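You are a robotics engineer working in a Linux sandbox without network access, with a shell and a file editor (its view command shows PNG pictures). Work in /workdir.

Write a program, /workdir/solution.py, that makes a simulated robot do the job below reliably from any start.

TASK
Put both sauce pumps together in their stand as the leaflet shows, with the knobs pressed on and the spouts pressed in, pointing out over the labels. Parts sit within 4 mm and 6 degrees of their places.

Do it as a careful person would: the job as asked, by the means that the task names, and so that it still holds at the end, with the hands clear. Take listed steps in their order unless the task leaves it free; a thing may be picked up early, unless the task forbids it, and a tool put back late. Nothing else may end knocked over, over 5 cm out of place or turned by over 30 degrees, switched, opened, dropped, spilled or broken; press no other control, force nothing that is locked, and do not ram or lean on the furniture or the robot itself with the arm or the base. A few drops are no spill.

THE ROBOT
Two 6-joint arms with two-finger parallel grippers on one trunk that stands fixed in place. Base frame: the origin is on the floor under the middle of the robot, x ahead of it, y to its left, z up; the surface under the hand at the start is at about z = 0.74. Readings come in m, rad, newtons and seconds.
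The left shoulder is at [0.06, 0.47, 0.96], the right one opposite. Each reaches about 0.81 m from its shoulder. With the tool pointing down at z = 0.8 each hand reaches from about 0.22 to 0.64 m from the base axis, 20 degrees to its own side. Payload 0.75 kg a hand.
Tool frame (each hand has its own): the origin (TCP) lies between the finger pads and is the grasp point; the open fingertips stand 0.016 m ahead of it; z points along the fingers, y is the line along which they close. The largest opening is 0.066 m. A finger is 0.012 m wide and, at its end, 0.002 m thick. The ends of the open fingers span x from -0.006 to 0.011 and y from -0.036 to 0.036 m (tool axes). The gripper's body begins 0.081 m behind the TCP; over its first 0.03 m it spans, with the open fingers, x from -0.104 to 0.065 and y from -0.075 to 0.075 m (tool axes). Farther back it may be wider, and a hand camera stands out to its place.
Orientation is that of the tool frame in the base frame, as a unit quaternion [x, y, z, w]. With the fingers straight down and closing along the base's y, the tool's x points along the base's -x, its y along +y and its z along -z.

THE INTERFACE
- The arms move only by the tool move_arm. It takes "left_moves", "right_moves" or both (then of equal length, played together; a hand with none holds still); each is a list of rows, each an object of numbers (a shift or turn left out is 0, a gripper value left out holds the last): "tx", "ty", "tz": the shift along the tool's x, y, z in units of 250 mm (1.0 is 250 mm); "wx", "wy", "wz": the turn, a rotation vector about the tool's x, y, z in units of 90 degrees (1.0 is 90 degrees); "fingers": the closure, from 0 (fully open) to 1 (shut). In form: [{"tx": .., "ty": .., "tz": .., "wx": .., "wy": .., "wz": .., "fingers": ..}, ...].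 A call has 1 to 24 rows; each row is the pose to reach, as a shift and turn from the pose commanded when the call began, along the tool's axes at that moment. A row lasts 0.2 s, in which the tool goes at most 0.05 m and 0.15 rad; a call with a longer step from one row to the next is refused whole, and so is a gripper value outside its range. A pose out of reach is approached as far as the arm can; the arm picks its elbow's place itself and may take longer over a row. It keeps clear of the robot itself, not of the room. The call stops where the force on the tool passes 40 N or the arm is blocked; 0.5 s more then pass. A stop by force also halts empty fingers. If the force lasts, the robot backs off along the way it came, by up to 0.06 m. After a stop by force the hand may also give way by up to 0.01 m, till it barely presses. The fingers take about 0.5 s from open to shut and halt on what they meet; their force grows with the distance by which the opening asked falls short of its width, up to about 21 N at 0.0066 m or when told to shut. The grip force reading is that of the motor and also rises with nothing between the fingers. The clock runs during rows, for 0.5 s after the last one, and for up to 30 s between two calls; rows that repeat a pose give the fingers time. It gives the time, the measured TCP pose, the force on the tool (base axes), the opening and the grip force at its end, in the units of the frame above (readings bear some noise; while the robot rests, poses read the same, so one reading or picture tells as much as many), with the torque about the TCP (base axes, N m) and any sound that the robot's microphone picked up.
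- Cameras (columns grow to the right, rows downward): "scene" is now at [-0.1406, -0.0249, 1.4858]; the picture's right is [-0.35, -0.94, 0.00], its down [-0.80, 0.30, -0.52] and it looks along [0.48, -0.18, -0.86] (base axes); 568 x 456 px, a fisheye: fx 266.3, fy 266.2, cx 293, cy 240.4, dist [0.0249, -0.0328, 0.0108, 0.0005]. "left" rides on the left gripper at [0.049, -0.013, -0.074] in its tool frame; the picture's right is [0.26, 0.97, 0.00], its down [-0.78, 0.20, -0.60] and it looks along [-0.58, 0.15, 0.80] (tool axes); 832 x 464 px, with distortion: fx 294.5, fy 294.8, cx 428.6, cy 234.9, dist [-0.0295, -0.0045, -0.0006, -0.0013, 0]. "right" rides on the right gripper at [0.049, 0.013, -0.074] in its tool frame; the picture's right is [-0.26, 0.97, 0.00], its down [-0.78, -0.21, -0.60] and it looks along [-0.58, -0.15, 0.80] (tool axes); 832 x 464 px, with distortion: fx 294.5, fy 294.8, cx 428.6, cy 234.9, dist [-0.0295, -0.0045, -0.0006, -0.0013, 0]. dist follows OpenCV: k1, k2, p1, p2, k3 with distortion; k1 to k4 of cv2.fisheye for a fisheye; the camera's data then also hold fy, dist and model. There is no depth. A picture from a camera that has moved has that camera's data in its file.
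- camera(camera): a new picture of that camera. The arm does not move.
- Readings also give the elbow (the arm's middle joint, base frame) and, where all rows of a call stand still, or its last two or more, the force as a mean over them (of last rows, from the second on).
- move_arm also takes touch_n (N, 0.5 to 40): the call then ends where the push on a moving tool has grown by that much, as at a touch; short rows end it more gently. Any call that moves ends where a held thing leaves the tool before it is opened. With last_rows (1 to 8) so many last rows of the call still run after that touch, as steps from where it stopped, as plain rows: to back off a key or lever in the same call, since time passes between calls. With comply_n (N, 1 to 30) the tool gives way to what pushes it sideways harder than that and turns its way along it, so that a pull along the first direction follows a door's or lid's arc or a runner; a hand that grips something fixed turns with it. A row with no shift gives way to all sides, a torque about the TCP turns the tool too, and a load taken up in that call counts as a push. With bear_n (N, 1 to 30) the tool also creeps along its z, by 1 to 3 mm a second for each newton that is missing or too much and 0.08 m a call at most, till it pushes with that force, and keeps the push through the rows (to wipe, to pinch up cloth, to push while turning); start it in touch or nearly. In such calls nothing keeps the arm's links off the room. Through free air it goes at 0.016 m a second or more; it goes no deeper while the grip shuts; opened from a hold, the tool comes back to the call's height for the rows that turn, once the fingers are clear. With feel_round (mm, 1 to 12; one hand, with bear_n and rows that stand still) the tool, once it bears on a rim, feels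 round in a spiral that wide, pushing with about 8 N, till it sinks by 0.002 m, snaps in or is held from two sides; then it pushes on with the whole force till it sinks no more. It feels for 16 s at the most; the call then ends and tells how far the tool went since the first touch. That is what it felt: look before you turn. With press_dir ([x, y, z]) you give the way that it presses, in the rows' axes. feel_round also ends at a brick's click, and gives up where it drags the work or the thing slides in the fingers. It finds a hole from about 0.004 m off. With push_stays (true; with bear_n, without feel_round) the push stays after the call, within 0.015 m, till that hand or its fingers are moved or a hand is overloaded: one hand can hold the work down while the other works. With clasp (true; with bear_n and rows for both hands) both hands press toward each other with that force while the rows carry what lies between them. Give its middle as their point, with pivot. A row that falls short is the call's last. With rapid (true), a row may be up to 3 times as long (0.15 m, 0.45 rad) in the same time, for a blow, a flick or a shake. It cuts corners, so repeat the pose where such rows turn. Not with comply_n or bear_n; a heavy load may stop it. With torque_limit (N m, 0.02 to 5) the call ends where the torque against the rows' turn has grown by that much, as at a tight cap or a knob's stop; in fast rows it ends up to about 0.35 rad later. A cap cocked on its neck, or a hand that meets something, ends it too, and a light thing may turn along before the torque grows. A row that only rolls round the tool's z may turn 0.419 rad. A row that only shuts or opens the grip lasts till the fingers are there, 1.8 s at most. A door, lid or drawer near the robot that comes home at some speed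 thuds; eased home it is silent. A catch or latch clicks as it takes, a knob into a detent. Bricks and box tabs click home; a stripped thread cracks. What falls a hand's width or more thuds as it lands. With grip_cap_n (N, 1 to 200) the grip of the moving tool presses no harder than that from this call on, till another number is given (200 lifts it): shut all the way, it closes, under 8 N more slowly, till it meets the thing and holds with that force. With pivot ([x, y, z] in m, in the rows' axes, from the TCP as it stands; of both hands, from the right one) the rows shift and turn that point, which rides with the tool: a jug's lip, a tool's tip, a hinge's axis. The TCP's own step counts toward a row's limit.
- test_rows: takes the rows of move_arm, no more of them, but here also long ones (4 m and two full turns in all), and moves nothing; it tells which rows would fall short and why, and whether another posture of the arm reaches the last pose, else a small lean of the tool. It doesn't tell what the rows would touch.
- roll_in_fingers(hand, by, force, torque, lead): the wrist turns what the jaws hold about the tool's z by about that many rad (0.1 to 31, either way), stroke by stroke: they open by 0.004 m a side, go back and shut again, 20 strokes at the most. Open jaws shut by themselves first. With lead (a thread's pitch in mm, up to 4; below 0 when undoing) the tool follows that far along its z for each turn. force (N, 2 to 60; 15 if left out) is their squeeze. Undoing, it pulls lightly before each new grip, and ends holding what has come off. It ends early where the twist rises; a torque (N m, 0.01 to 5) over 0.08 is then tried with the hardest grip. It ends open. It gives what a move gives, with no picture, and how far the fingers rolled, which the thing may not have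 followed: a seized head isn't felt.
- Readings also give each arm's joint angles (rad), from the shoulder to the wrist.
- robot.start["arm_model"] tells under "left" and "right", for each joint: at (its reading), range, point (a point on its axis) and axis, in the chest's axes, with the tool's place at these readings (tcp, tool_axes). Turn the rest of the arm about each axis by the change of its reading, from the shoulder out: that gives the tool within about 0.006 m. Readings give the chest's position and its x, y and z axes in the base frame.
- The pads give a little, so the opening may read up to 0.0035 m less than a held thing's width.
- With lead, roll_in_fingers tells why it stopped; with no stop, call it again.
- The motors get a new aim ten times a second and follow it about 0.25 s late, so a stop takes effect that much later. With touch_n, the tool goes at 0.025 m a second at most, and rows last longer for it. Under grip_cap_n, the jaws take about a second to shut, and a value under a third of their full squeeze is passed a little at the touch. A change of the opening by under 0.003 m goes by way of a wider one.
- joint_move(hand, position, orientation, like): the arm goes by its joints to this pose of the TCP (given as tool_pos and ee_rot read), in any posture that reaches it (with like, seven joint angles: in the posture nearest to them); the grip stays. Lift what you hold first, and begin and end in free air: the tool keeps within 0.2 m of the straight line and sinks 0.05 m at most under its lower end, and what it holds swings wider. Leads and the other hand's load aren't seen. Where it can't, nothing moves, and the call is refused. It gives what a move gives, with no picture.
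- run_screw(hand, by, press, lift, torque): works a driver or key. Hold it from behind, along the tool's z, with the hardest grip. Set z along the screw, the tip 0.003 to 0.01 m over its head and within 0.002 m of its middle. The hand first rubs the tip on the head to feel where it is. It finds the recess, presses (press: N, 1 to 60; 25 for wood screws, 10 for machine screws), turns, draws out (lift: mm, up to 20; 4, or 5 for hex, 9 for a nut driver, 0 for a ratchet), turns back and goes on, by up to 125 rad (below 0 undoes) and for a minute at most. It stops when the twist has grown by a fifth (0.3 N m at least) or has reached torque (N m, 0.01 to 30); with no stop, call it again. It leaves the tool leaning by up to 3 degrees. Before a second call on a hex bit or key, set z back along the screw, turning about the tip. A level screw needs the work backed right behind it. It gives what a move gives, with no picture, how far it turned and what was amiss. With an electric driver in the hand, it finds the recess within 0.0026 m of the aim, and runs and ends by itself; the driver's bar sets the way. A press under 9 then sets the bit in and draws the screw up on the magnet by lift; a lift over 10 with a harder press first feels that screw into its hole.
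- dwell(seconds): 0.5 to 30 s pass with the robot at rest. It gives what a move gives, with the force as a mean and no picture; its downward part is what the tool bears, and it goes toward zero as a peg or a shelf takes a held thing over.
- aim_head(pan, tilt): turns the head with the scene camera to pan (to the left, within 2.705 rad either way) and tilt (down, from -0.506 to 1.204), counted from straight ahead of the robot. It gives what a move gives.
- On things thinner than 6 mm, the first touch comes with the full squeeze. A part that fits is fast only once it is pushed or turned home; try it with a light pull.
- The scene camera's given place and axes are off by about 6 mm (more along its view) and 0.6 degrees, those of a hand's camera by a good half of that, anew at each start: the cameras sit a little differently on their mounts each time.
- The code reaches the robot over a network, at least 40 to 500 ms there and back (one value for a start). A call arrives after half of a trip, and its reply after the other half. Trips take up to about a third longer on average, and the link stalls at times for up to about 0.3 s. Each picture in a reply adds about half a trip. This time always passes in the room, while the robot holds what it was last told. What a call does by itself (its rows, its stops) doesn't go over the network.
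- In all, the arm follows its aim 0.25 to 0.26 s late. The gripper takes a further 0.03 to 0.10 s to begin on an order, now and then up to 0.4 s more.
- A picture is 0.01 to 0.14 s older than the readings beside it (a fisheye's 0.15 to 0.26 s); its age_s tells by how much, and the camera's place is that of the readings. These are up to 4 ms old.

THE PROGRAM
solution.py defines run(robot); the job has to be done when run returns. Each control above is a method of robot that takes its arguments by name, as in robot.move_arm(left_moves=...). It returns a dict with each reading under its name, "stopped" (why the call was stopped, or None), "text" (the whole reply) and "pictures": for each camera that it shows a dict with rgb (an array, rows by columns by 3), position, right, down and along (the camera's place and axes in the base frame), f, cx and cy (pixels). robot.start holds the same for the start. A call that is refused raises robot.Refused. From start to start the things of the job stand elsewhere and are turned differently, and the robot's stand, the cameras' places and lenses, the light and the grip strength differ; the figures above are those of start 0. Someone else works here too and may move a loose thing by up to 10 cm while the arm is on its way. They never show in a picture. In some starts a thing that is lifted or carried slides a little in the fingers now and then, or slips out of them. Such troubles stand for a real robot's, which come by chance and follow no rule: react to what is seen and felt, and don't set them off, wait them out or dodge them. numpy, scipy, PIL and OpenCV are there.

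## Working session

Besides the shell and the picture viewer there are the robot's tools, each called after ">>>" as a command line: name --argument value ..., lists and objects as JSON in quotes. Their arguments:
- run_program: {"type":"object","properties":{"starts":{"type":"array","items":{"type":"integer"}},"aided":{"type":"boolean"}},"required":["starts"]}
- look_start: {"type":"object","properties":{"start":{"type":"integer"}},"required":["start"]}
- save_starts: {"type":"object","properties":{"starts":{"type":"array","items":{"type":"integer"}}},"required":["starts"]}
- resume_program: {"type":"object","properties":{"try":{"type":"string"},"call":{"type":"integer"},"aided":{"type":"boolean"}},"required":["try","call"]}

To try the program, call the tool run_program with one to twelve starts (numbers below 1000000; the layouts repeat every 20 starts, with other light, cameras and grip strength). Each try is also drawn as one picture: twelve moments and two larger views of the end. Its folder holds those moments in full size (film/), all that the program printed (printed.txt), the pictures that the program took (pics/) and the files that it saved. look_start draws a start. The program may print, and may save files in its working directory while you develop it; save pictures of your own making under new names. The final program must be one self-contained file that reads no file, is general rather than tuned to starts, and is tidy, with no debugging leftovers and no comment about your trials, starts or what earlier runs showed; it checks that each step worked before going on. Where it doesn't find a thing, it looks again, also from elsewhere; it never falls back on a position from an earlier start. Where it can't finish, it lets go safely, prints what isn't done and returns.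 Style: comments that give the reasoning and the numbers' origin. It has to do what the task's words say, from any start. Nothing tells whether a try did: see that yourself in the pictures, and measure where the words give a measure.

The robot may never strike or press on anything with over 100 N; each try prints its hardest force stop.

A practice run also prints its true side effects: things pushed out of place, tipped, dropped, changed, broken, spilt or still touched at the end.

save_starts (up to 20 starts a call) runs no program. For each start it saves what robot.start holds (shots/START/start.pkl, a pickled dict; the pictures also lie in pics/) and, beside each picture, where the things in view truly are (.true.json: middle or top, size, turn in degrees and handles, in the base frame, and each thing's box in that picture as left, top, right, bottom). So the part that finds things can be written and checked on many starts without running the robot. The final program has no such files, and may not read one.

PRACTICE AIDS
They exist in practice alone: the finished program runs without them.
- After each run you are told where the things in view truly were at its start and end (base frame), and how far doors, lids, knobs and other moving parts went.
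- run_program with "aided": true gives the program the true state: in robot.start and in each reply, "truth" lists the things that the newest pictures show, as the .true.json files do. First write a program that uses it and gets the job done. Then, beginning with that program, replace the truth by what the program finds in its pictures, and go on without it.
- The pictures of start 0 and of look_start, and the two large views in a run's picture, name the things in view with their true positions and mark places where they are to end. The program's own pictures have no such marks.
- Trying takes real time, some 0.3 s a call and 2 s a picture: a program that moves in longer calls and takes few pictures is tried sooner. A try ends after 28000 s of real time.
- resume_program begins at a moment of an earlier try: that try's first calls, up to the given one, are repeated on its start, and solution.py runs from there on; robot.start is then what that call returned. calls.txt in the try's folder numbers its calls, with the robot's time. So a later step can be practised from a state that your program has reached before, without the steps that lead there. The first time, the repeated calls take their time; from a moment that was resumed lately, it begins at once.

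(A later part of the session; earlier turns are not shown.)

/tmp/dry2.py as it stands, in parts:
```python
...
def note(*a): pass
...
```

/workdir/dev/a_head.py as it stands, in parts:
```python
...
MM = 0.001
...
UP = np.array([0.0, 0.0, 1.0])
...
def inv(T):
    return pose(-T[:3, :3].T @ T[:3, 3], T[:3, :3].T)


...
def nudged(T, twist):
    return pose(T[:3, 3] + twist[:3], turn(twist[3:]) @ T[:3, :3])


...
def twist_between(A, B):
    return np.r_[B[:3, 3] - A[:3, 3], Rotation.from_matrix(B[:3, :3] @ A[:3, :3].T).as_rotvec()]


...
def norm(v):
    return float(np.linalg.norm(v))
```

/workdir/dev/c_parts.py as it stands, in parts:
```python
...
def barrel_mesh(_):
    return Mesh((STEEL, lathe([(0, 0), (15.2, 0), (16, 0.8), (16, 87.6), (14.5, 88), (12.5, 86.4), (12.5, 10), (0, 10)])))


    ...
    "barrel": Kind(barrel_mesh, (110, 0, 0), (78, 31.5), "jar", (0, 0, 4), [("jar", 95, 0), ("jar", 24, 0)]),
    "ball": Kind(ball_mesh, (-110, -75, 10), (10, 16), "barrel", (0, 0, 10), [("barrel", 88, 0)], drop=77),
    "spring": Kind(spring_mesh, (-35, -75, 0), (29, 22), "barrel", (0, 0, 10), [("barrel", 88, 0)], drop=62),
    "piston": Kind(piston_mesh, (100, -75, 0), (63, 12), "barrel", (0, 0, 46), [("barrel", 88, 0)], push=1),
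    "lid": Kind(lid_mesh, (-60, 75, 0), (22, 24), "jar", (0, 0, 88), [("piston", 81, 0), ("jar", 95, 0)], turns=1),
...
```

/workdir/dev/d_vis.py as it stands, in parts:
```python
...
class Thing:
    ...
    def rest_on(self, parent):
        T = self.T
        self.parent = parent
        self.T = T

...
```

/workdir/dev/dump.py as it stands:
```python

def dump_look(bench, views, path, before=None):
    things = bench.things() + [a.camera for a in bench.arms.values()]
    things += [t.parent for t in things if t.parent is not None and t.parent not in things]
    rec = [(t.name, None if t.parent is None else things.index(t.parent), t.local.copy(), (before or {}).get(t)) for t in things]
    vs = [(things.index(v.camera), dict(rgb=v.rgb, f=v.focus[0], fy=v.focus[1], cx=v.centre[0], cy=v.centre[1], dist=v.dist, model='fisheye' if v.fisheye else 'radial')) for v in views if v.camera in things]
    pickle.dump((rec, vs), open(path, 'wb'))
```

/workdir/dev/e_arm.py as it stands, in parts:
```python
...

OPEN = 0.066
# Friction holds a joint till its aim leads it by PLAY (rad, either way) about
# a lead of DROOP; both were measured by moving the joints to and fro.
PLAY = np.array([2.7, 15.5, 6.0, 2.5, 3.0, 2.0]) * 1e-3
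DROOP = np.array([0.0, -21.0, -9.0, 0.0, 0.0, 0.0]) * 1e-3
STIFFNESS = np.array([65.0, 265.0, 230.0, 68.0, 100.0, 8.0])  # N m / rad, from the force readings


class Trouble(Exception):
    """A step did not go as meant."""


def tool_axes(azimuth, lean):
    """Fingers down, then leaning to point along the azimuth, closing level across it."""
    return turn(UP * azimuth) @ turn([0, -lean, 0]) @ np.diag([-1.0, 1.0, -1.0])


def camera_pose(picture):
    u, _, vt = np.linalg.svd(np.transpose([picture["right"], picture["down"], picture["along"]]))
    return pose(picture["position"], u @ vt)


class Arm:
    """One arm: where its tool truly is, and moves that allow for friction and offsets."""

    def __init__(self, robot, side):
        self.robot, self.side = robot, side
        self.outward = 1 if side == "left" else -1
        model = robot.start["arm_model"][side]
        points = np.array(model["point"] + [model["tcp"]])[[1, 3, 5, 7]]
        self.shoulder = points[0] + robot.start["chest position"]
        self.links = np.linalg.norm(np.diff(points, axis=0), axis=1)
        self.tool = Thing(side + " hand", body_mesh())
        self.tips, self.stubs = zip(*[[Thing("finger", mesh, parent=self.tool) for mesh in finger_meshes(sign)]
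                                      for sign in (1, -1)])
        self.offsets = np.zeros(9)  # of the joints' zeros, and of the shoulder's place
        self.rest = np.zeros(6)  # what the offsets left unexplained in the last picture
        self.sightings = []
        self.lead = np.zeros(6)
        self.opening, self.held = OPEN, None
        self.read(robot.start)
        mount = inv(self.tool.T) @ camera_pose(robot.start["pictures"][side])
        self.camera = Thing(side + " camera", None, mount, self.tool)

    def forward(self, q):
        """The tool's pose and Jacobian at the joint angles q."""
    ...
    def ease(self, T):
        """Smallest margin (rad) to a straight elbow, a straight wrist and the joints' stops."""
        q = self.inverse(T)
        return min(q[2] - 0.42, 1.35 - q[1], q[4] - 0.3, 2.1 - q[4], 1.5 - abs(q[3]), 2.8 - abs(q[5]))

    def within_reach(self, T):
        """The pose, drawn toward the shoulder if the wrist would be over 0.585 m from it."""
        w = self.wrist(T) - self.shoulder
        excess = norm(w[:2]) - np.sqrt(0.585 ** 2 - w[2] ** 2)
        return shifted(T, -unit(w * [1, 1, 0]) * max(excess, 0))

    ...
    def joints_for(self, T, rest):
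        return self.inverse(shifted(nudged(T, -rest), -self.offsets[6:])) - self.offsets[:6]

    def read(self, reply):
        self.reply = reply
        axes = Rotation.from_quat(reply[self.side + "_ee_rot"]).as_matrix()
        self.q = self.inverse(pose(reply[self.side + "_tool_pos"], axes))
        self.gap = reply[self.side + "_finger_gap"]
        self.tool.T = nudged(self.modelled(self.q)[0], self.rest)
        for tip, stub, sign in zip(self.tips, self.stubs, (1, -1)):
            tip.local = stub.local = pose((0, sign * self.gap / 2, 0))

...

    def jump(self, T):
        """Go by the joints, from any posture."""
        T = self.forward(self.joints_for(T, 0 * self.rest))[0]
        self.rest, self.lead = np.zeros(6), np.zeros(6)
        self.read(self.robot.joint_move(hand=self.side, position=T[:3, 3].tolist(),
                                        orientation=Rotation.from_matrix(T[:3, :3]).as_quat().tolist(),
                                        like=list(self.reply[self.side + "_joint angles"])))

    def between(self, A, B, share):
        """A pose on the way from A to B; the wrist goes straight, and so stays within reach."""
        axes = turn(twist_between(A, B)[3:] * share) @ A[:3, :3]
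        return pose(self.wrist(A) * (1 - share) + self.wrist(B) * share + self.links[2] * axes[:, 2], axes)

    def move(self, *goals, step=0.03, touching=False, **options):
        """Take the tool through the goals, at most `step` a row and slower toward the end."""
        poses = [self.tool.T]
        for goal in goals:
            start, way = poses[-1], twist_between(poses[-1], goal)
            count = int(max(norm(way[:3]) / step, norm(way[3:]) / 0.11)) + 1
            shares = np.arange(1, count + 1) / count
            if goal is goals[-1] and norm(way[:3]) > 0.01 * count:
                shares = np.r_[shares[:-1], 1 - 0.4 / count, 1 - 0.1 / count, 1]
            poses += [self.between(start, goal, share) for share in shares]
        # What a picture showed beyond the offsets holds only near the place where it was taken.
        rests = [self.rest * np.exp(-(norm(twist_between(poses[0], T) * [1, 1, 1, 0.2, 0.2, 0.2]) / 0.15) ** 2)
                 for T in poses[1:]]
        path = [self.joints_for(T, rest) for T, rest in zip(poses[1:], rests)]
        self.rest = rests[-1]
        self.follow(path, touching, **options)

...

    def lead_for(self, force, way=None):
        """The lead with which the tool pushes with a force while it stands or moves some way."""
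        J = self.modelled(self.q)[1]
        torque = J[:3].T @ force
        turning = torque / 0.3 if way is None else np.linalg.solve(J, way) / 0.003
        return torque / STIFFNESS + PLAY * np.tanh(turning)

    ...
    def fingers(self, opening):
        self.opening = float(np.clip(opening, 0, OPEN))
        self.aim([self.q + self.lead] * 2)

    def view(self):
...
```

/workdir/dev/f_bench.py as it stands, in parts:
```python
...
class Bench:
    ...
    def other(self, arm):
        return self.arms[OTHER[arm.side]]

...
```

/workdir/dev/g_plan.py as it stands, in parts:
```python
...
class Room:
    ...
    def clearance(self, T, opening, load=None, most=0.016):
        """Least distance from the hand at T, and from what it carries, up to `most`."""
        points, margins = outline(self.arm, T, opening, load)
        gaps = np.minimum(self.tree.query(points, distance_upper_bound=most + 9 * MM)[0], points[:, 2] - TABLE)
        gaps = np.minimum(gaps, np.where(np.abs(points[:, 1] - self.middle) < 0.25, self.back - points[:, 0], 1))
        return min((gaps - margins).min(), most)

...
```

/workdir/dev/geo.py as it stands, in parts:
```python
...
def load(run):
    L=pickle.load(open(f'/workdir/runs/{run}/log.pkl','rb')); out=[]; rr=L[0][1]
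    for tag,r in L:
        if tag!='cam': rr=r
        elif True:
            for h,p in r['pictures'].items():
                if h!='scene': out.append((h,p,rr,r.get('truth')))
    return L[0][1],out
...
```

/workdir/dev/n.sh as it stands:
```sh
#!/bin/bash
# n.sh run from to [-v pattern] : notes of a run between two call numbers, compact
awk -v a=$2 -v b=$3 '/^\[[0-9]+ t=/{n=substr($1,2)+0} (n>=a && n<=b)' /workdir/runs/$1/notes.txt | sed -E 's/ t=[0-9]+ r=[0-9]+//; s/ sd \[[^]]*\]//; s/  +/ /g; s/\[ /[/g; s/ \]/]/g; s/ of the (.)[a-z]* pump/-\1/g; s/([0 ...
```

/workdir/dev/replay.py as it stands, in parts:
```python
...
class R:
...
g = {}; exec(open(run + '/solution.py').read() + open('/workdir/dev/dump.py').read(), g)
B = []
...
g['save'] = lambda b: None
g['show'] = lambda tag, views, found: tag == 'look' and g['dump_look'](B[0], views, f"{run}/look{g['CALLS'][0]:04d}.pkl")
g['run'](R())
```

```bash
cd /workdir; dev/n.sh 011_start4 443 580 'hand  *\[|settle|saved' | cut -c1-200
```

```text
[443] lid-y [0.6 -0.1 0.5 0.0 -0.1 0.6] [0.8 249.0]
[443] placed [0.6 -0.1 0.5 0.0 -0.1 0.6]
[443] truth red jar [0 51 55] t0 z8-103; barrel [0 51 56] t0 z12-100; red piston [0 51 110] t0 z70-151; lid [0 51 108] t0 z96-121; yellow jar [1 -49 55] t0 z8-103; barrel [1 -49 56] t0 z12-100; spring
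[443] ===== spout-r
[443] plan left lean 15.0 [-0.4 1.1 0.9 0.0 0.8 -0.2] [-1.0 0.9 0.9 0.2 1.1 -0.8]
[445] approach [-0.8 -0.4 -0.5 -0.3 0.2 -0.1]
[446] spout-r [-0.1 -0.3 0. 0. -0. -0.0] [0.8 98.3]
[447] approach [1.4 -0.1 0.7 0.5 -0.4 -0.1]
[448] spout-r [-0.1 -0.2 0. 0. -0. 0.2] [0.9 138.4]
[449] at grasp [0.6 -0.5 0.1 -0.0 -0.1 0.0]
[450] gap 0.014 moved [1.0 -0.1 -0.5 -0.4 0.0 0.2]
[451] lifted, gap 0.014
[454] lid-r [-0.0 0.0 -0.1 0.1 0.0 0.] [0.8 228.]
[454] grip [0.4 -0.1 0.1 -0.0 -0.1 -0.4] [0.9 101.2]
[454] seen [0.4 -0.3 26.5] [-0.1 -0.4 -1.0] pad [0.5 -0.1 20.2]
[455] down 12.0 [0.9 0.1 13.2] [0.6 -0.1 1.3]
[458] lid-r [-0. -0.0 0.0 0.0 -0.0 0.0] [0.8 223.5]
[458] grip [-0.0 -0.0 0.1 -0.0 -0.1 -0.0] [0.7 112.5]
[458] seen [-0.4 -0.0 4.5] [0.1 0.0 0.0] pad [0.5 -0.1 20.1]
[459] down -2.4 [-0.1 0.6 -1.2] [0.7 -1.1 3.7]
[460] down -9.0 [0.2 -0.4 -3.3] [-1.1 1.3 6.]
[461] down -9.0 [0.4 -0.5 -3.5] [-0.6 0.3 6.]
[462] press 4 [-0.4 0.7 -4.4] [0.3 -0.7 6.7] [0.3 25.6 6.3 -3.9 1.9 1.1]
[463] press 8 [-0.7 1.1 -5.2] [3.2 -5.3 9.8] [-0.0 31.6 17.0 -5.2 3.8 -2.1]
[464] !!! heard: snap
[464] press 15 [-2.0 2.0 -9.4] [3.7 -6.0 14.2] [-0.1 44.5 19.8 -7.1 13.1 6.3]
[465] press 25 [-2.7 1.8 -12.7] [4.0 -6.7 26.0] [0.9 61.7 44.5 -14.0 9.7 1.1]
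[468] lid-r [-1.0 0.8 -0.0 -0.1 -0. -0.1] [0.8 204.8]
[468] grip [1.1 -0.1 3.7 -0.7 -1.9 -1.4] [0.8 104.7]
[468] seen [0.2 0.3 -8.8] [-0.2 -1.4 -1.0] pad [-0.6 0. 16.4]
[468] above seat [0.2 0.3 0.1 -0.2 -1.4 -1.0]
[473] spout-r [-0.1 0.2 -0. -0.1 -0.8 0.1] [0.8 82.]
[473] placed [-0.1 0.2 -0. -0.1 -0.8 0.1]
[473] truth red jar [0 51 55] t0 z8-103; barrel [-1 51 56] t0 z12-100; red piston [-1 51 110] t0 z70-151; lid [-1 52 108] t0 z96-121; yellow jar [1 -49 55] t0 z8-103; barrel [1 -49 56] t0 z12-100; spr
[473] ===== spout-y
[473] plan right lean 0.0 [0.2 0.9 1.1 -0. 1.0 -0.2] [0.8 0.7 1.1 0. 1.2 0.3]
[475] approach [0.3 1.3 -1.1 0.0 0.3 0.1]
[476] spout-y [-0.5 0.0 0. -0. -0. -0.1] [0.9 99.]
[477] approach [0.5 0.1 1.6 0.0 -0.2 -0.0]
[478] spout-y [0.4 -0.4 0. 0. 0. 0.3] [0.8 130.1]
[481] at grasp [0.0 -0.8 0.1 -0.0 0.1 0.0]
[482] gap 0.014 moved [1.5 0.3 -0.1 -0.1 -0.0 -0.0]
[483] lifted, gap 0.0139
[486] lid-y [0.0 0.1 0.0 -0.1 0.0 0.1] [0.6 173.8]
[486] grip [-0. -0.2 0.2 1.2 -0.8 -0.9] [0.7 95.6]
[486] seen [-0.6 1.8 23.9] [0.7 -0.4 -1.1] pad [1.3 0.9 20.5]
[487] down 12.0 [-0.2 -0.5 10.9] [-0.5 0.4 0.6]
[490] lid-y [-0.1 0.0 -0.0 -0.0 -0.0 -0.0] [0.7 173.9]
[490] grip [-0.0 -0. 0.0 -0.0 0.1 -0.0] [0.7 104.5]
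[490] seen [-0.4 -0.3 4.7] [0.0 0.3 -0.0] pad [1.3 0.9 20.5]
[491] down -2.2 [0.6 0.2 0.4] [0.8 0.2 2.2]
[492] down -9.0 [0.7 0.4 -5.3] [-1.7 -1.3 7.5]
[493] down -9.0 [0.7 0.5 -5.3] [-1.5 -3.2 4.8]
[494] press 4 [0.5 0.4 -6.0] [2.2 2.1 9.2] [-0.1 23.1 8.5 0.1 2.2 -0.2]
[495] press 8 [0. -0. -8.5] [2.7 3.1 8.8] [-0.6 32.0 4.9 1.3 11. 0.7]
[496] !!! heard: snap
[496] press 15 [-0.2 -0.3 -10.6] [3.1 3.0 18.5] [-0.8 46.2 13.5 2.6 11.6 -3.6]
[497] press 25 [-1.2 -1.1 -15.0] [1.9 2.1 25.6] [-0.5 56.4 33.3 1.1 2.4 -0.7]
[500] lid-y [-0.1 -0.6 0.1 0.0 0.0 0.0] [0.6 178.3]
[500] grip [0.0 0.2 3.3 -0.5 1.3 0.3] [0.6 101.]
[500] seen [-1.4 -0.2 -11.6] [-0.2 0.9 0.3] pad [1.3 0.7 17.2]
[500] above seat [-1.4 -0.2 -2.6 -0.2 0.9 0.3]
[505] spout-y [-0.5 -0.2 -0.8 0.0 -0.2 0.] [0.5 66.2]
[505] placed [-0.5 -0.2 -0.8 0.0 -0.2 0.]
[505] truth red jar [0 51 55] t0 z8-103; barrel [-1 51 56] t0 z12-100; red piston [-1 51 110] t0 z70-151; lid [-1 52 108] t0 z96-121; yellow jar [1 -49 55] t0 z8-103; barrel [1 -49 56] t0 z12-100; spr
[505] ===== knob-r
[505] plan right lean 15.0 [0.2 0.6 1.8 0.4 0.6 -1.6] [0.9 0.9 0.8 0.0 1.1 -0.1]
[507] approach [0.1 0.4 -3.0 -0.1 0.7 0.0]
[508] knob-r [0.6 0.5 0. -0. 0. -0.0] [0.9 88.6]
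[509] approach [-0.9 -0.6 -0.7 -0.0 0.0 -0.2]
[510] knob-r [0.1 -0.1 0. -0. 0. -0.0] [0.9 116.5]
[511] at grasp [0.7 0.5 1.2 0.0 -0.2 0.1]
[512] gap 0.0309 moved [1.1 1.4 0.9 -0.0 -0.3 0.1]
[513] lifted, gap 0.0309
[516] piston-r [0.0 -0.0 1.0 -0.0 0.1 0.] [0.4 67.1]
[516] grip [0.2 0.1 0.1 0.4 0.9 -0.0] [0.8 150.]
[516] seen [-1.5 -0.9 20.3] [0.1 1.5 0.0] pad [-0.1 1.2 21.7]
[517] down 12.0 [2.8 -0.1 14.0] [5.4 6.6 -0.4]
[521] piston-r [-0.0 -0.0 0.6 -0.1 -0.0 0.] [0.5 43.2]
[521] grip [-0.0 -0.1 0.1 -0.0 0.1 -0.] [0.8 146.4]
[521] seen [-0.3 -0.7 2.9] [0.1 0.5 0.] pad [-0.1 1.3 21.5]
[522] down -4.1 [1.2 -0.0 0.6] [2.9 4.5 0.3]
[523] !!! heard: snap
[523] down -9.0 [2.1 2.4 -0.7] [1.6 1.7 13.2]
[526] piston-r [-0.0 0.0 0.1 -1.3 -0.2 0.0] [0.4 54.3]
[526] grip [0.1 0.1 -0.0 -1.9 1.4 0.0] [0.8 146.1]
[526] seen [0.3 0.0 5.7] [-0. 0.6 -0.0] pad [-0.1 1.2 21.6]
[529] piston-r [-0. -0.0 0.5 0.0 -0.1 0.] [0.4 50.9]
[529] grip [-0.0 -0.0 0.0 -0.0 0.0 -0.] [0.8 144.7]
[529] seen [0.1 0.0 5.1] [-0.2 0.2 -0.] pad [-0.1 1.2 21.5]
[530] down -1.8 [-0.2 0.5 -1.1] [4.5 6.6 1.1]
[531] down -8.8 [1.7 2.5 -1.6] [-0.3 -1.4 12.8]
[534] piston-r [0.0 0.0 -0.3 -0.3 0.7 -0.0] [0.4 65.1]
[534] grip [0.1 0.1 -0.1 -2.3 1.4 -0.0] [0.8 145.4]
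[534] seen [0.5 0.6 7.7] [-0.7 0.5 0.] pad [-0.1 1.0 21.6]
[537] piston-r [-0.0 0.0 1.1 -0.0 -0.3 0.0] [0.4 55.3]
[537] grip [-0.0 -0.0 0.0 -0.2 0.1 -0.] [0.8 144.1]
[537] seen [0.3 0.2 3.6] [-0.3 0.6 -0.0] pad [-0.1 1.0 21.6]
[538] down -3.4 [0.4 -0.2 -2.1] [3.8 6.2 0.6]
[539] down -9.0 [1.1 0.9 -2.3] [-1.2 -2. 8.1]
[542] piston-r [-0.0 0.0 0.3 -0.2 0.0 0.] [0.4 58.6]
[542] grip [0.0 0.0 -0.0 -1.5 1.0 -0.0] [0.8 143.0]
[542] seen [0.2 0.3 4.8] [-0.7 0.8 -0.0] pad [-0.1 0.9 21.6]
[545] piston-r [-0.0 -0.0 0.5 0.5 0.1 -0.0] [0.4 58.6]
[545] grip [0.0 0.0 -0.0 -0.0 0.0 -0.] [0.8 142.7]
[545] seen [-0.0 0.3 4.4] [-0.8 -0.1 0.0] pad [-0.1 0.9 21.6]
[546] down -2.5 [-0.0 -0.2 -3.4] [5.3 6.7 0.]
[547] down -9.0 [0.3 0.2 -3.5] [-2.4 -4.2 5.9]
[548] down -9.0 [0.6 1. -3.6] [-4.1 -7.2 6.1]
[549] press 4 [0.5 0.8 -3.6] [-2.9 -4.1 6.4] [-0.5 23.1 15.6 1.3 0.5 -2.3]
[550] press 8 [0.4 0.5 -3.7] [0.5 0.2 11.6] [0.2 29.4 27.4 -1.2 -2. 0.2]
[551] press 15 [-0.1 -0.3 -3.8] [-1.5 -1.8 19.0] [0.3 48.4 33.3 -1.9 4.8 -0.7]
[552] press 25 [-2.5 -3.5 -7.4] [-0.6 -1.1 24.4] [0.0 67.2 46.9 -2.5 2.4 0.4]
[555] piston-r [-0.0 -0.0 -0.1 1.2 -1.0 -0.] [0.5 34.3]
[555] grip [-0.1 -0.1 3.7 2.7 -2.2 -0.0] [0.8 135.1]
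[555] seen [-0.2 -0.1 -2.7] [-0.2 -0.1 -0.] pad [-0.0 1.0 17.9]
[555] above seat [-0.3 -0.1 6.3 -0.2 -0.1 -0.]
[560] knob-r [0.8 0.1 6.0 -0.4 0.3 -0.] [0.8 111.8]
[560] placed [0.8 -0.2 6.0 -0.1 0.5 -0.]
[560] truth red jar [0 51 55] t0 z8-103; barrel [0 51 56] t0 z12-100; red piston [-1 51 110] t0 z70-151; lid [-1 51 108] t0 z96-121; yellow jar [1 -49 55] t0 z8-103; barrel [1 -49 56] t0 z12-100; spri
[560] ===== knob-y
[560] plan left lean 35.0 [-0.3 0.8 1.5 -0.9 0.7 1.9] [-1. 1. 0.7 -0.0 0.7 0.0]
[562] approach [-1.5 4.9 -3.3 0.9 -0.0 0.0]
[563] knob-y [0.3 0.1 -0. 0. 0. 0.0] [0.8 95.]
[564] approach [0.3 -2.0 0.1 0.1 0.1 -0.0]
[565] knob-y [0.3 -0.8 0. 0. 0. 0.0] [0.8 122.2]
[566] at grasp [-0.1 -1.2 0.7 -0.4 -0.1 -0.0]
[567] gap 0.0306 moved [-0.1 -1.5 0.3 -0.3 -0.1 -0.1]
[568] lifted, gap 0.0306
[571] piston-y [0.0 0.0 0.9 0.1 -0.0 -0.] [0.3 67.0]
[571] grip [0.4 -0.5 -0.0 -0.1 0.1 -0.0] [0.9 148.4]
[571] seen [-2.3 -1.9 24.9] [0.0 0.1 0.] pad [-0.1 -0.9 21.4]
[572] down 12.0 [2.9 2.0 11.4] [1.4 -0.8 1.1]
[578] piston-y [0.0 0.0 0.7 -0.2 -0.3 0.] [0.2 70.4]
[578] grip [-0.1 0.1 0.0 0.1 0.0 -0.] [0.7 144.1]
[578] seen [1.6 -0.6 8.0] [-0.0 0.0 -0.] pad [-0.0 -1.1 21.3]
[580] !!! heard: snap
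```

```bash
cd /workdir; cat > /tmp/q.py <<'E'
import pickle,sys
L=pickle.load(open('/workdir/runs/%s/log.pkl'%sys.argv[1],'rb'))
for n in map(int,sys.argv[2:]):
    c=L[n-1] if n>0 else L[n]
    print(c[0],c[1],len(c[2].get('left_moves',c[2].get('right_moves',[]))),[k for k in c[3] if not k.startswith(('left','right'))],'stopped=',c[3].get('stopped'))
    print('\n'.join(l[:200] for l in c[3]['text'].splitlines() if not l.startswith(('left_j','right_j','chest','left_e','right_e','left_m','right_m','head'))))
E
python /tmp/q.py 011_start5 -1 -2; python /tmp/q.py 011_start6 -1; python /tmp/q.py 011_start4 464; tail -n 12 runs/011_start5/notes.txt | cut -c1-200
```

```text
108 move_arm 19 ['stopped', 'text', 't', 'chest position', 'chest axes', 'head pan, tilt', 'stopped in row 1 (left hand)', 'truth'] stopped= stopped in row 1 (left hand): the held thing left the tool; the commanded pose is now the measured one
t: 185.3
left_tool_pos: [0.6821, 0.224, 0.8651]
left_ft_force: [-4.6, 1.4, 0.5]
left_finger_gap: 0.0
left_grip_force: 25.1
right_tool_pos: [0.3876, -0.1107, 0.9299]
right_ft_force: [-0.8, -0.7, 0.2]
right_finger_gap: 0.0643
right_grip_force: 0.0
left joints allow a turn about the tool's z of: [3.142, -2.967]
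stopped in row 1 (left hand): the held thing left the tool; the commanded pose is now the measured one
107 move_arm 6 ['stopped', 'text', 't', 'chest position', 'chest axes', 'head pan, tilt', 'truth'] stopped= None
t: 184.3
left_tool_pos: [0.6825, 0.224, 0.8638]
left_ft_force: [1.0, -1.0, -2.7]
left_finger_gap: 0.0
left_grip_force: 25.0
right_tool_pos: [0.3878, -0.1107, 0.9299]
right_ft_force: [-1.6, -0.7, 0.5]
right_finger_gap: 0.0643
right_grip_force: 0.1
left joints allow a turn about the tool's z of: [3.142, -2.967]
22 move_arm 5 ['stopped', 'text', 't', 'chest position', 'chest axes', 'head pan, tilt', 'stops so far', 'stopped in row 5 (right hand)', 'truth'] stopped= stopped in row 5 (right hand): the force on the tool passed its limit at 40 N (the readings are from after the stop); the commanded pose is now the measured one
t: 56.5
left_tool_pos: [0.354, 0.2386, 0.9987]
left_ft_force: [1.0, -1.8, 1.0]
left_finger_gap: 0.066
left_grip_force: 0.0
right_tool_pos: [0.5731, -0.0435, 0.8146]
right_ft_force: [-0.8, -1.3, 1.2]
right_finger_gap: 0.0661
right_grip_force: 0.0
right joints allow a turn about the tool's z of: [1.571, -4.538]
stops so far: 1, the hardest at 40 N
stopped in row 5 (right hand): the force on the tool passed its limit at 40 N (the readings are from after the stop); the commanded pose is now the measured one
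464 move_arm 3 ['stopped', 'text', 't', 'chest position', 'chest axes', 'head pan, tilt', 'heard', 'truth'] stopped= None
t: 696.7
left_tool_pos: [0.387, 0.0057, 0.8801]
left_ft_force: [2.6, -5.4, 15.0]
left_finger_gap: 0.014
left_grip_force: 20.0
right_tool_pos: [0.4093, -0.1177, 0.9368]
right_ft_force: [-0.7, -0.2, -0.4]
right_finger_gap: 0.0664
right_grip_force: 0.0
left joints allow a turn about the tool's z of: [3.84, -2.094]
heard: snap
    ~~~~~~~~^^^^^^^^^^^^^^^^^^^^^^^^^^^^^^^
  File "solution.py", line 689, in move
    self.follow(path, touching, **options)
    ~~~~~~~~~~~^^^^^^^^^^^^^^^^^^^^^^^^^^^
  File "solution.py", line 702, in follow
    self.aim(aims + aims[-1:], **options)
    ~~~~~~~~^^^^^^^^^^^^^^^^^^^^^^^^^^^^^
  File "solution.py", line 723, in aim
    raise Trouble(self.reply["stopped"])
<run_path>.Trouble: stopped in row 1 (left hand): the held thing left the tool; the commanded pose is now the measured one

[108 t=185 r=328] cpu 35
```

```bash
cd /workdir; cp -r dev /tmp/dev_backup1; python - <<'E'
import re
p='/workdir/dev/e_arm.py'; s=open(p).read()
a=s.index('OPEN = 0.066'); b=s.index('def tool_axes')
s=s[:a]+'''OPEN = 0.066
STIFFNESS = np.array([65.0, 265.0, 230.0, 68.0, 100.0, 8.0])  # N m / rad, from the force readings


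class Trouble(Exception):
    """A step did not go as meant."""


class Missing(Trouble):
    """A thing is not where it was taken to be."""

    def __init__(self, thing):
        super().__init__(f"the {thing.name} is not where it was")
        self.thing = thing


def droop(q):
    """How far (rad) the joints' commands must lead them to bear the arm's own weight.

    The figures here and in `play` are fitted to commands and readings of moves in free air."""
    upper, fore, hand = np.sin(np.cumsum(q[[1, 2, 4]]))
    return np.array([0, -5.2 - 17.2 * upper - 5.5 * fore, -0.9 - 8 * fore, 6.9 * np.sin(q[3]), -3.5 * hand, 0]) * 1e-3


def play(q):
    """How far (rad) a command must lead beyond the droop, either way, to overcome the friction."""
    return np.array([2.55, 6.9 + 12.2 * np.sin(q[1]), 6.3, 2.0, 2.7, 2.5]) * 1e-3


'''+s[b:]
s=s.replace('''        self.lead = np.zeros(6)
        self.opening, self.held = OPEN, None
        self.read(robot.start)
''','''        self.opening, self.held, self.snapped = OPEN, None, False
        self.read(robot.start)
        self.command = self.q
        self.bias, self.samples = np.zeros(6), 0  # droop beyond the usual, and the moves that told of it
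''')
s=s.replace('''        self.gap = reply[self.side + "_finger_gap"]
''','''        self.gap = reply[self.side + "_finger_gap"]
        self.snapped |= "snap" in str(reply.get("heard"))
''')
a=s.index('    def jump(self, T):'); b=s.index('    def between(')
s=s[:a]+'''    def jump(self, T):
        """Go by the joints, from any posture."""
        self.rest = np.zeros(6)
        self.command = self.joints_for(T, self.rest)
        T = self.forward(self.command)[0]
        self.read(self.robot.joint_move(hand=self.side, position=T[:3, 3].tolist(),
                                        orientation=Rotation.from_matrix(T[:3, :3]).as_quat().tolist(),
                                        like=list(self.reply[self.side + "_joint angles"])))

'''+s[b:]
a=s.index('    def move(self'); b=s.index('    def lead_for(')
s=s[:a]+'''    def move(self, *goals, step=0.03, free=True):
        """Take the tool through the goals, at most `step` a row and slower toward the end."""
        poses = [self.tool.T]
        for goal in goals:
            start, way = poses[-1], twist_between(poses[-1], goal)
            count = int(max(norm(way[:3]) / step, norm(way[3:]) / 0.11)) + 1
            shares = np.arange(1, count + 1) / count
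            if goal is goals[-1] and norm(way[:3]) > 0.01 * count:
                shares = np.r_[shares[:-1], 1 - 0.4 / count, 1 - 0.1 / count, 1]
            poses += [self.between(start, goal, share) for share in shares]
        # What a picture showed beyond the offsets holds only near the place where it was taken.
        rests = [self.rest * np.exp(-(norm(twist_between(poses[0], T) * [1, 1, 1, 0.2, 0.2, 0.2]) / 0.15) ** 2)
                 for T in poses[1:]]
        path = [self.joints_for(T, rest) for T, rest in zip(poses[1:], rests)]
        self.rest = rests[-1]
        self.follow(path, free)

    def lead(self):
        """How far the commands now lead the joints, beyond the droop."""
        return self.command - droop(self.q) - self.bias - self.q

    def follow(self, path, free):
        """Take the joints along a path, each aim leading by the play in its joint's direction."""
        at, lead, aims = self.q, np.zeros(6), []
        for q in path:
            # Each call's aim is about 1 mrad off at random; a joint with less to go is left to its friction.
            moving = np.abs(q - at) > 1e-3
            lead = np.where(moving, np.sign(q - at) * play(q), lead)
            if not aims and (np.abs(lead - self.lead()) > play(q)).any():
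                aims.append(at + 0.7 * lead)  # all joints then set off together
            at = np.where(moving, q, at)
            aims.append(at + lead)
        self.aim(aims + aims[-1:])
        if free:
            self.samples += 1
            self.bias += np.clip(at - self.q, -0.015, 0.015) * max(0.15, 1 / (self.samples + 1))

    def aim(self, aims):
        """Give the motors these aims, one row each, with more rows where a step is too long."""
        commands = [aim + droop(aim) + self.bias for aim in aims]
        poses = [self.forward(self.command)[0]]
        for command in commands:
            A, way = poses[-1], twist_between(poses[-1], self.forward(command)[0])
            count = int(max(norm(way[:3]) / 0.048, norm(way[3:]) / 0.145)) + 1
            poses += [nudged(A, way * (k + 1) / count) for k in range(count)]
        for first in range(0, len(poses) - 1, 24):
            steps = [twist_between(np.eye(4), inv(poses[first]) @ T) for T in poses[first + 1:first + 25]]
            rows = [dict(zip(("tx", "ty", "tz", "wx", "wy", "wz"), (step / np.repeat([0.25, np.pi / 2], 3)).tolist()),
                         fingers=1 - self.opening / OPEN) for step in steps]
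            self.read(self.robot.move_arm(**{self.side + "_moves": rows}))
            if self.reply["stopped"]:
                self.command, self.samples = self.q, 0  # a stop makes the measured pose the commanded one
                self.check_load()
                raise Trouble(self.reply["stopped"])
        self.command = commands[-1]
        self.check_load()

    def check_load(self):
        """The fingers shut further if a part has slipped out."""
        part = self.held
        if part is not None and self.gap < 4 * MM:
            self.held = None
            part.rest_on(None)
            raise Missing(part)

    def reach(self, goal, aside, height):
        """Move to the goal, and again if the readings show the tool beyond these bounds of it."""
        for _ in range(4):
            self.move(goal, step=0.015, free=False)
            off = goal[:3, 3] - self.tool.at
            note('      reach', off * 1000)  # dev
            if norm(off) > 7 * MM:
                self.relax()
                raise Trouble(f"something is in the {self.side} hand's way")
            if norm(off[:2]) < aside and abs(off[2]) < height:
                return

    def relax(self):
        """Stop pushing."""
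        self.aim([self.q + 0.4 * self.lead(), self.q, self.q])

'''+s[b:]
s=s.replace("return torque / STIFFNESS + PLAY * np.tanh(turning)","return torque / STIFFNESS + play(self.q) * np.tanh(turning)")
s=s.replace('''        self.aim([self.q + self.lead] * 2)
''','''        self.aim([self.q] * 2)
''')
open(p,'w').write(s)

p='/workdir/dev/c_parts.py'; s=open(p).read()
s=s.replace('(12.5, 10), (0, 10)])','(12.5, 4), (0, 4)])')
s=s.replace('"barrel", (0, 0, 10), [("barrel", 88, 0)], drop=77)','"barrel", (0, 0, 4), [("barrel", 88, 0)], drop=86)')
s=s.replace('"barrel", (0, 0, 10), [("barrel", 88, 0)], drop=62)','"barrel", (0, 0, 22), [("barrel", 88, 0)], drop=52)')
s=s.replace('"barrel", (0, 0, 46), [("barrel", 88, 0)], push=1)','"barrel", (0, 0, 58), [("barrel", 88, 0)])')
open(p,'w').write(s)
E
grep -n "push" dev/c_parts.py
```

```text
83:    push: the force (N) that takes it home.
86:    def __init__(self, mesh, nest, grip, base, seat, gates, drop=0, push=4, turns=0):
87:        self.mesh, self.base, self.push, self.turns = mesh, base, push, turns
101:    "spout": Kind(spout_mesh, (25.5, -7, 2), (21, 14.6), "lid", (-31.2, 0, 13.3), [("lid", 22.3, 0)], push=25, turns=1),
102:    "knob": Kind(knob_mesh, (-100, -7, 0), (21, 32), "piston", (0, 0, 72), [("piston", 81, 0)], push=25),
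```

```bash
cd /workdir; export OMP_NUM_THREADS=1; cat > /tmp/pm.py <<'E'
import sys
src=open('/workdir/dev/replay.py').read().replace("g['run'](R())","")
sys.argv=['x','011_start0']
exec(src)
g['show']=lambda *a:None; g['dump_look']=lambda *a:None
oroute=g['Room'].route
def route(self,goal):
    try: return oroute(self,goal)
    except Exception:
        arm=self.arm; start=arm.tool.T; UP=g['UP']
        print('start',start[:3,3],self.clearance(start,arm.gap),arm.ease(start),'goal',goal[:3,3],self.clearance(goal,arm.gap),arm.ease(goal),arm.gap, B[0].other(arm).tool.at)
        for h in (0,0.95,1.0,1.05):
            vias=[arm.within_reach(g['shifted'](T,UP*(h-T[2,3]))) for T in (start,goal)] if h else []
            for A,Bb in zip([start,*vias],[*vias,goal]):
                print(h,[(round(1000*self.clearance(T,arm.gap)),round(arm.ease(T),2)) for T in (arm.between(A,Bb,s) for s in np.linspace(0,1,8))])
        raise
g['Room'].route=route
g['run'](R())
E
python /tmp/pm.py 2>&1 | cut -c1-220 | tail -16
```

```text
0.95 [(16, np.float64(0.37)), (16, np.float64(0.36)), (16, np.float64(0.35)), (16, np.float64(0.35)), (16, np.float64(0.34)), (16, np.float64(0.33)), (16, np.float64(0.32)), (16, np.float64(0.32))]
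1.0 [(16, np.float64(0.52)), (16, np.float64(0.52)), (12, np.float64(0.49)), (2, np.float64(0.46)), (1, np.float64(0.42)), (2, np.float64(0.37)), (1, np.float64(0.32)), (2, np.float64(0.27))]
1.0 [(2, np.float64(0.27)), (-5, np.float64(0.54)), (-7, np.float64(0.75)), (-7, np.float64(0.84)), (7, np.float64(0.71)), (16, np.float64(0.61)), (16, np.float64(0.55)), (16, np.float64(0.51))]
1.0 [(16, np.float64(0.51)), (16, np.float64(0.49)), (16, np.float64(0.46)), (16, np.float64(0.43)), (16, np.float64(0.4)), (16, np.float64(0.37)), (16, np.float64(0.34)), (16, np.float64(0.32))]
1.05 [(16, np.float64(0.52)), (16, np.float64(0.52)), (2, np.float64(0.48)), (1, np.float64(0.43)), (0, np.float64(0.37)), (6, np.float64(0.3)), (16, np.float64(0.21)), (16, np.float64(0.11))]
1.05 [(16, np.float64(0.11)), (16, np.float64(0.41)), (8, np.float64(0.63)), (5, np.float64(0.81)), (11, np.float64(0.87)), (16, np.float64(0.77)), (16, np.float64(0.7)), (16, np.float64(0.66))]
1.05 [(16, np.float64(0.66)), (16, np.float64(0.61)), (16, np.float64(0.56)), (16, np.float64(0.51)), (16, np.float64(0.46)), (16, np.float64(0.41)), (16, np.float64(0.36)), (16, np.float64(0.32))]
string>", line 1286, in assemble
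  File "<string>", line 1113, in watch
  File "<string>", line 1106, in travel
  File "/tmp/pm.py", line 8, in route
    try: return oroute(self,goal)
                ~~~~~~^^^^^^^^^^^
  File "<string>", line 1003, in route
Trouble: the right hand finds no clear way
```

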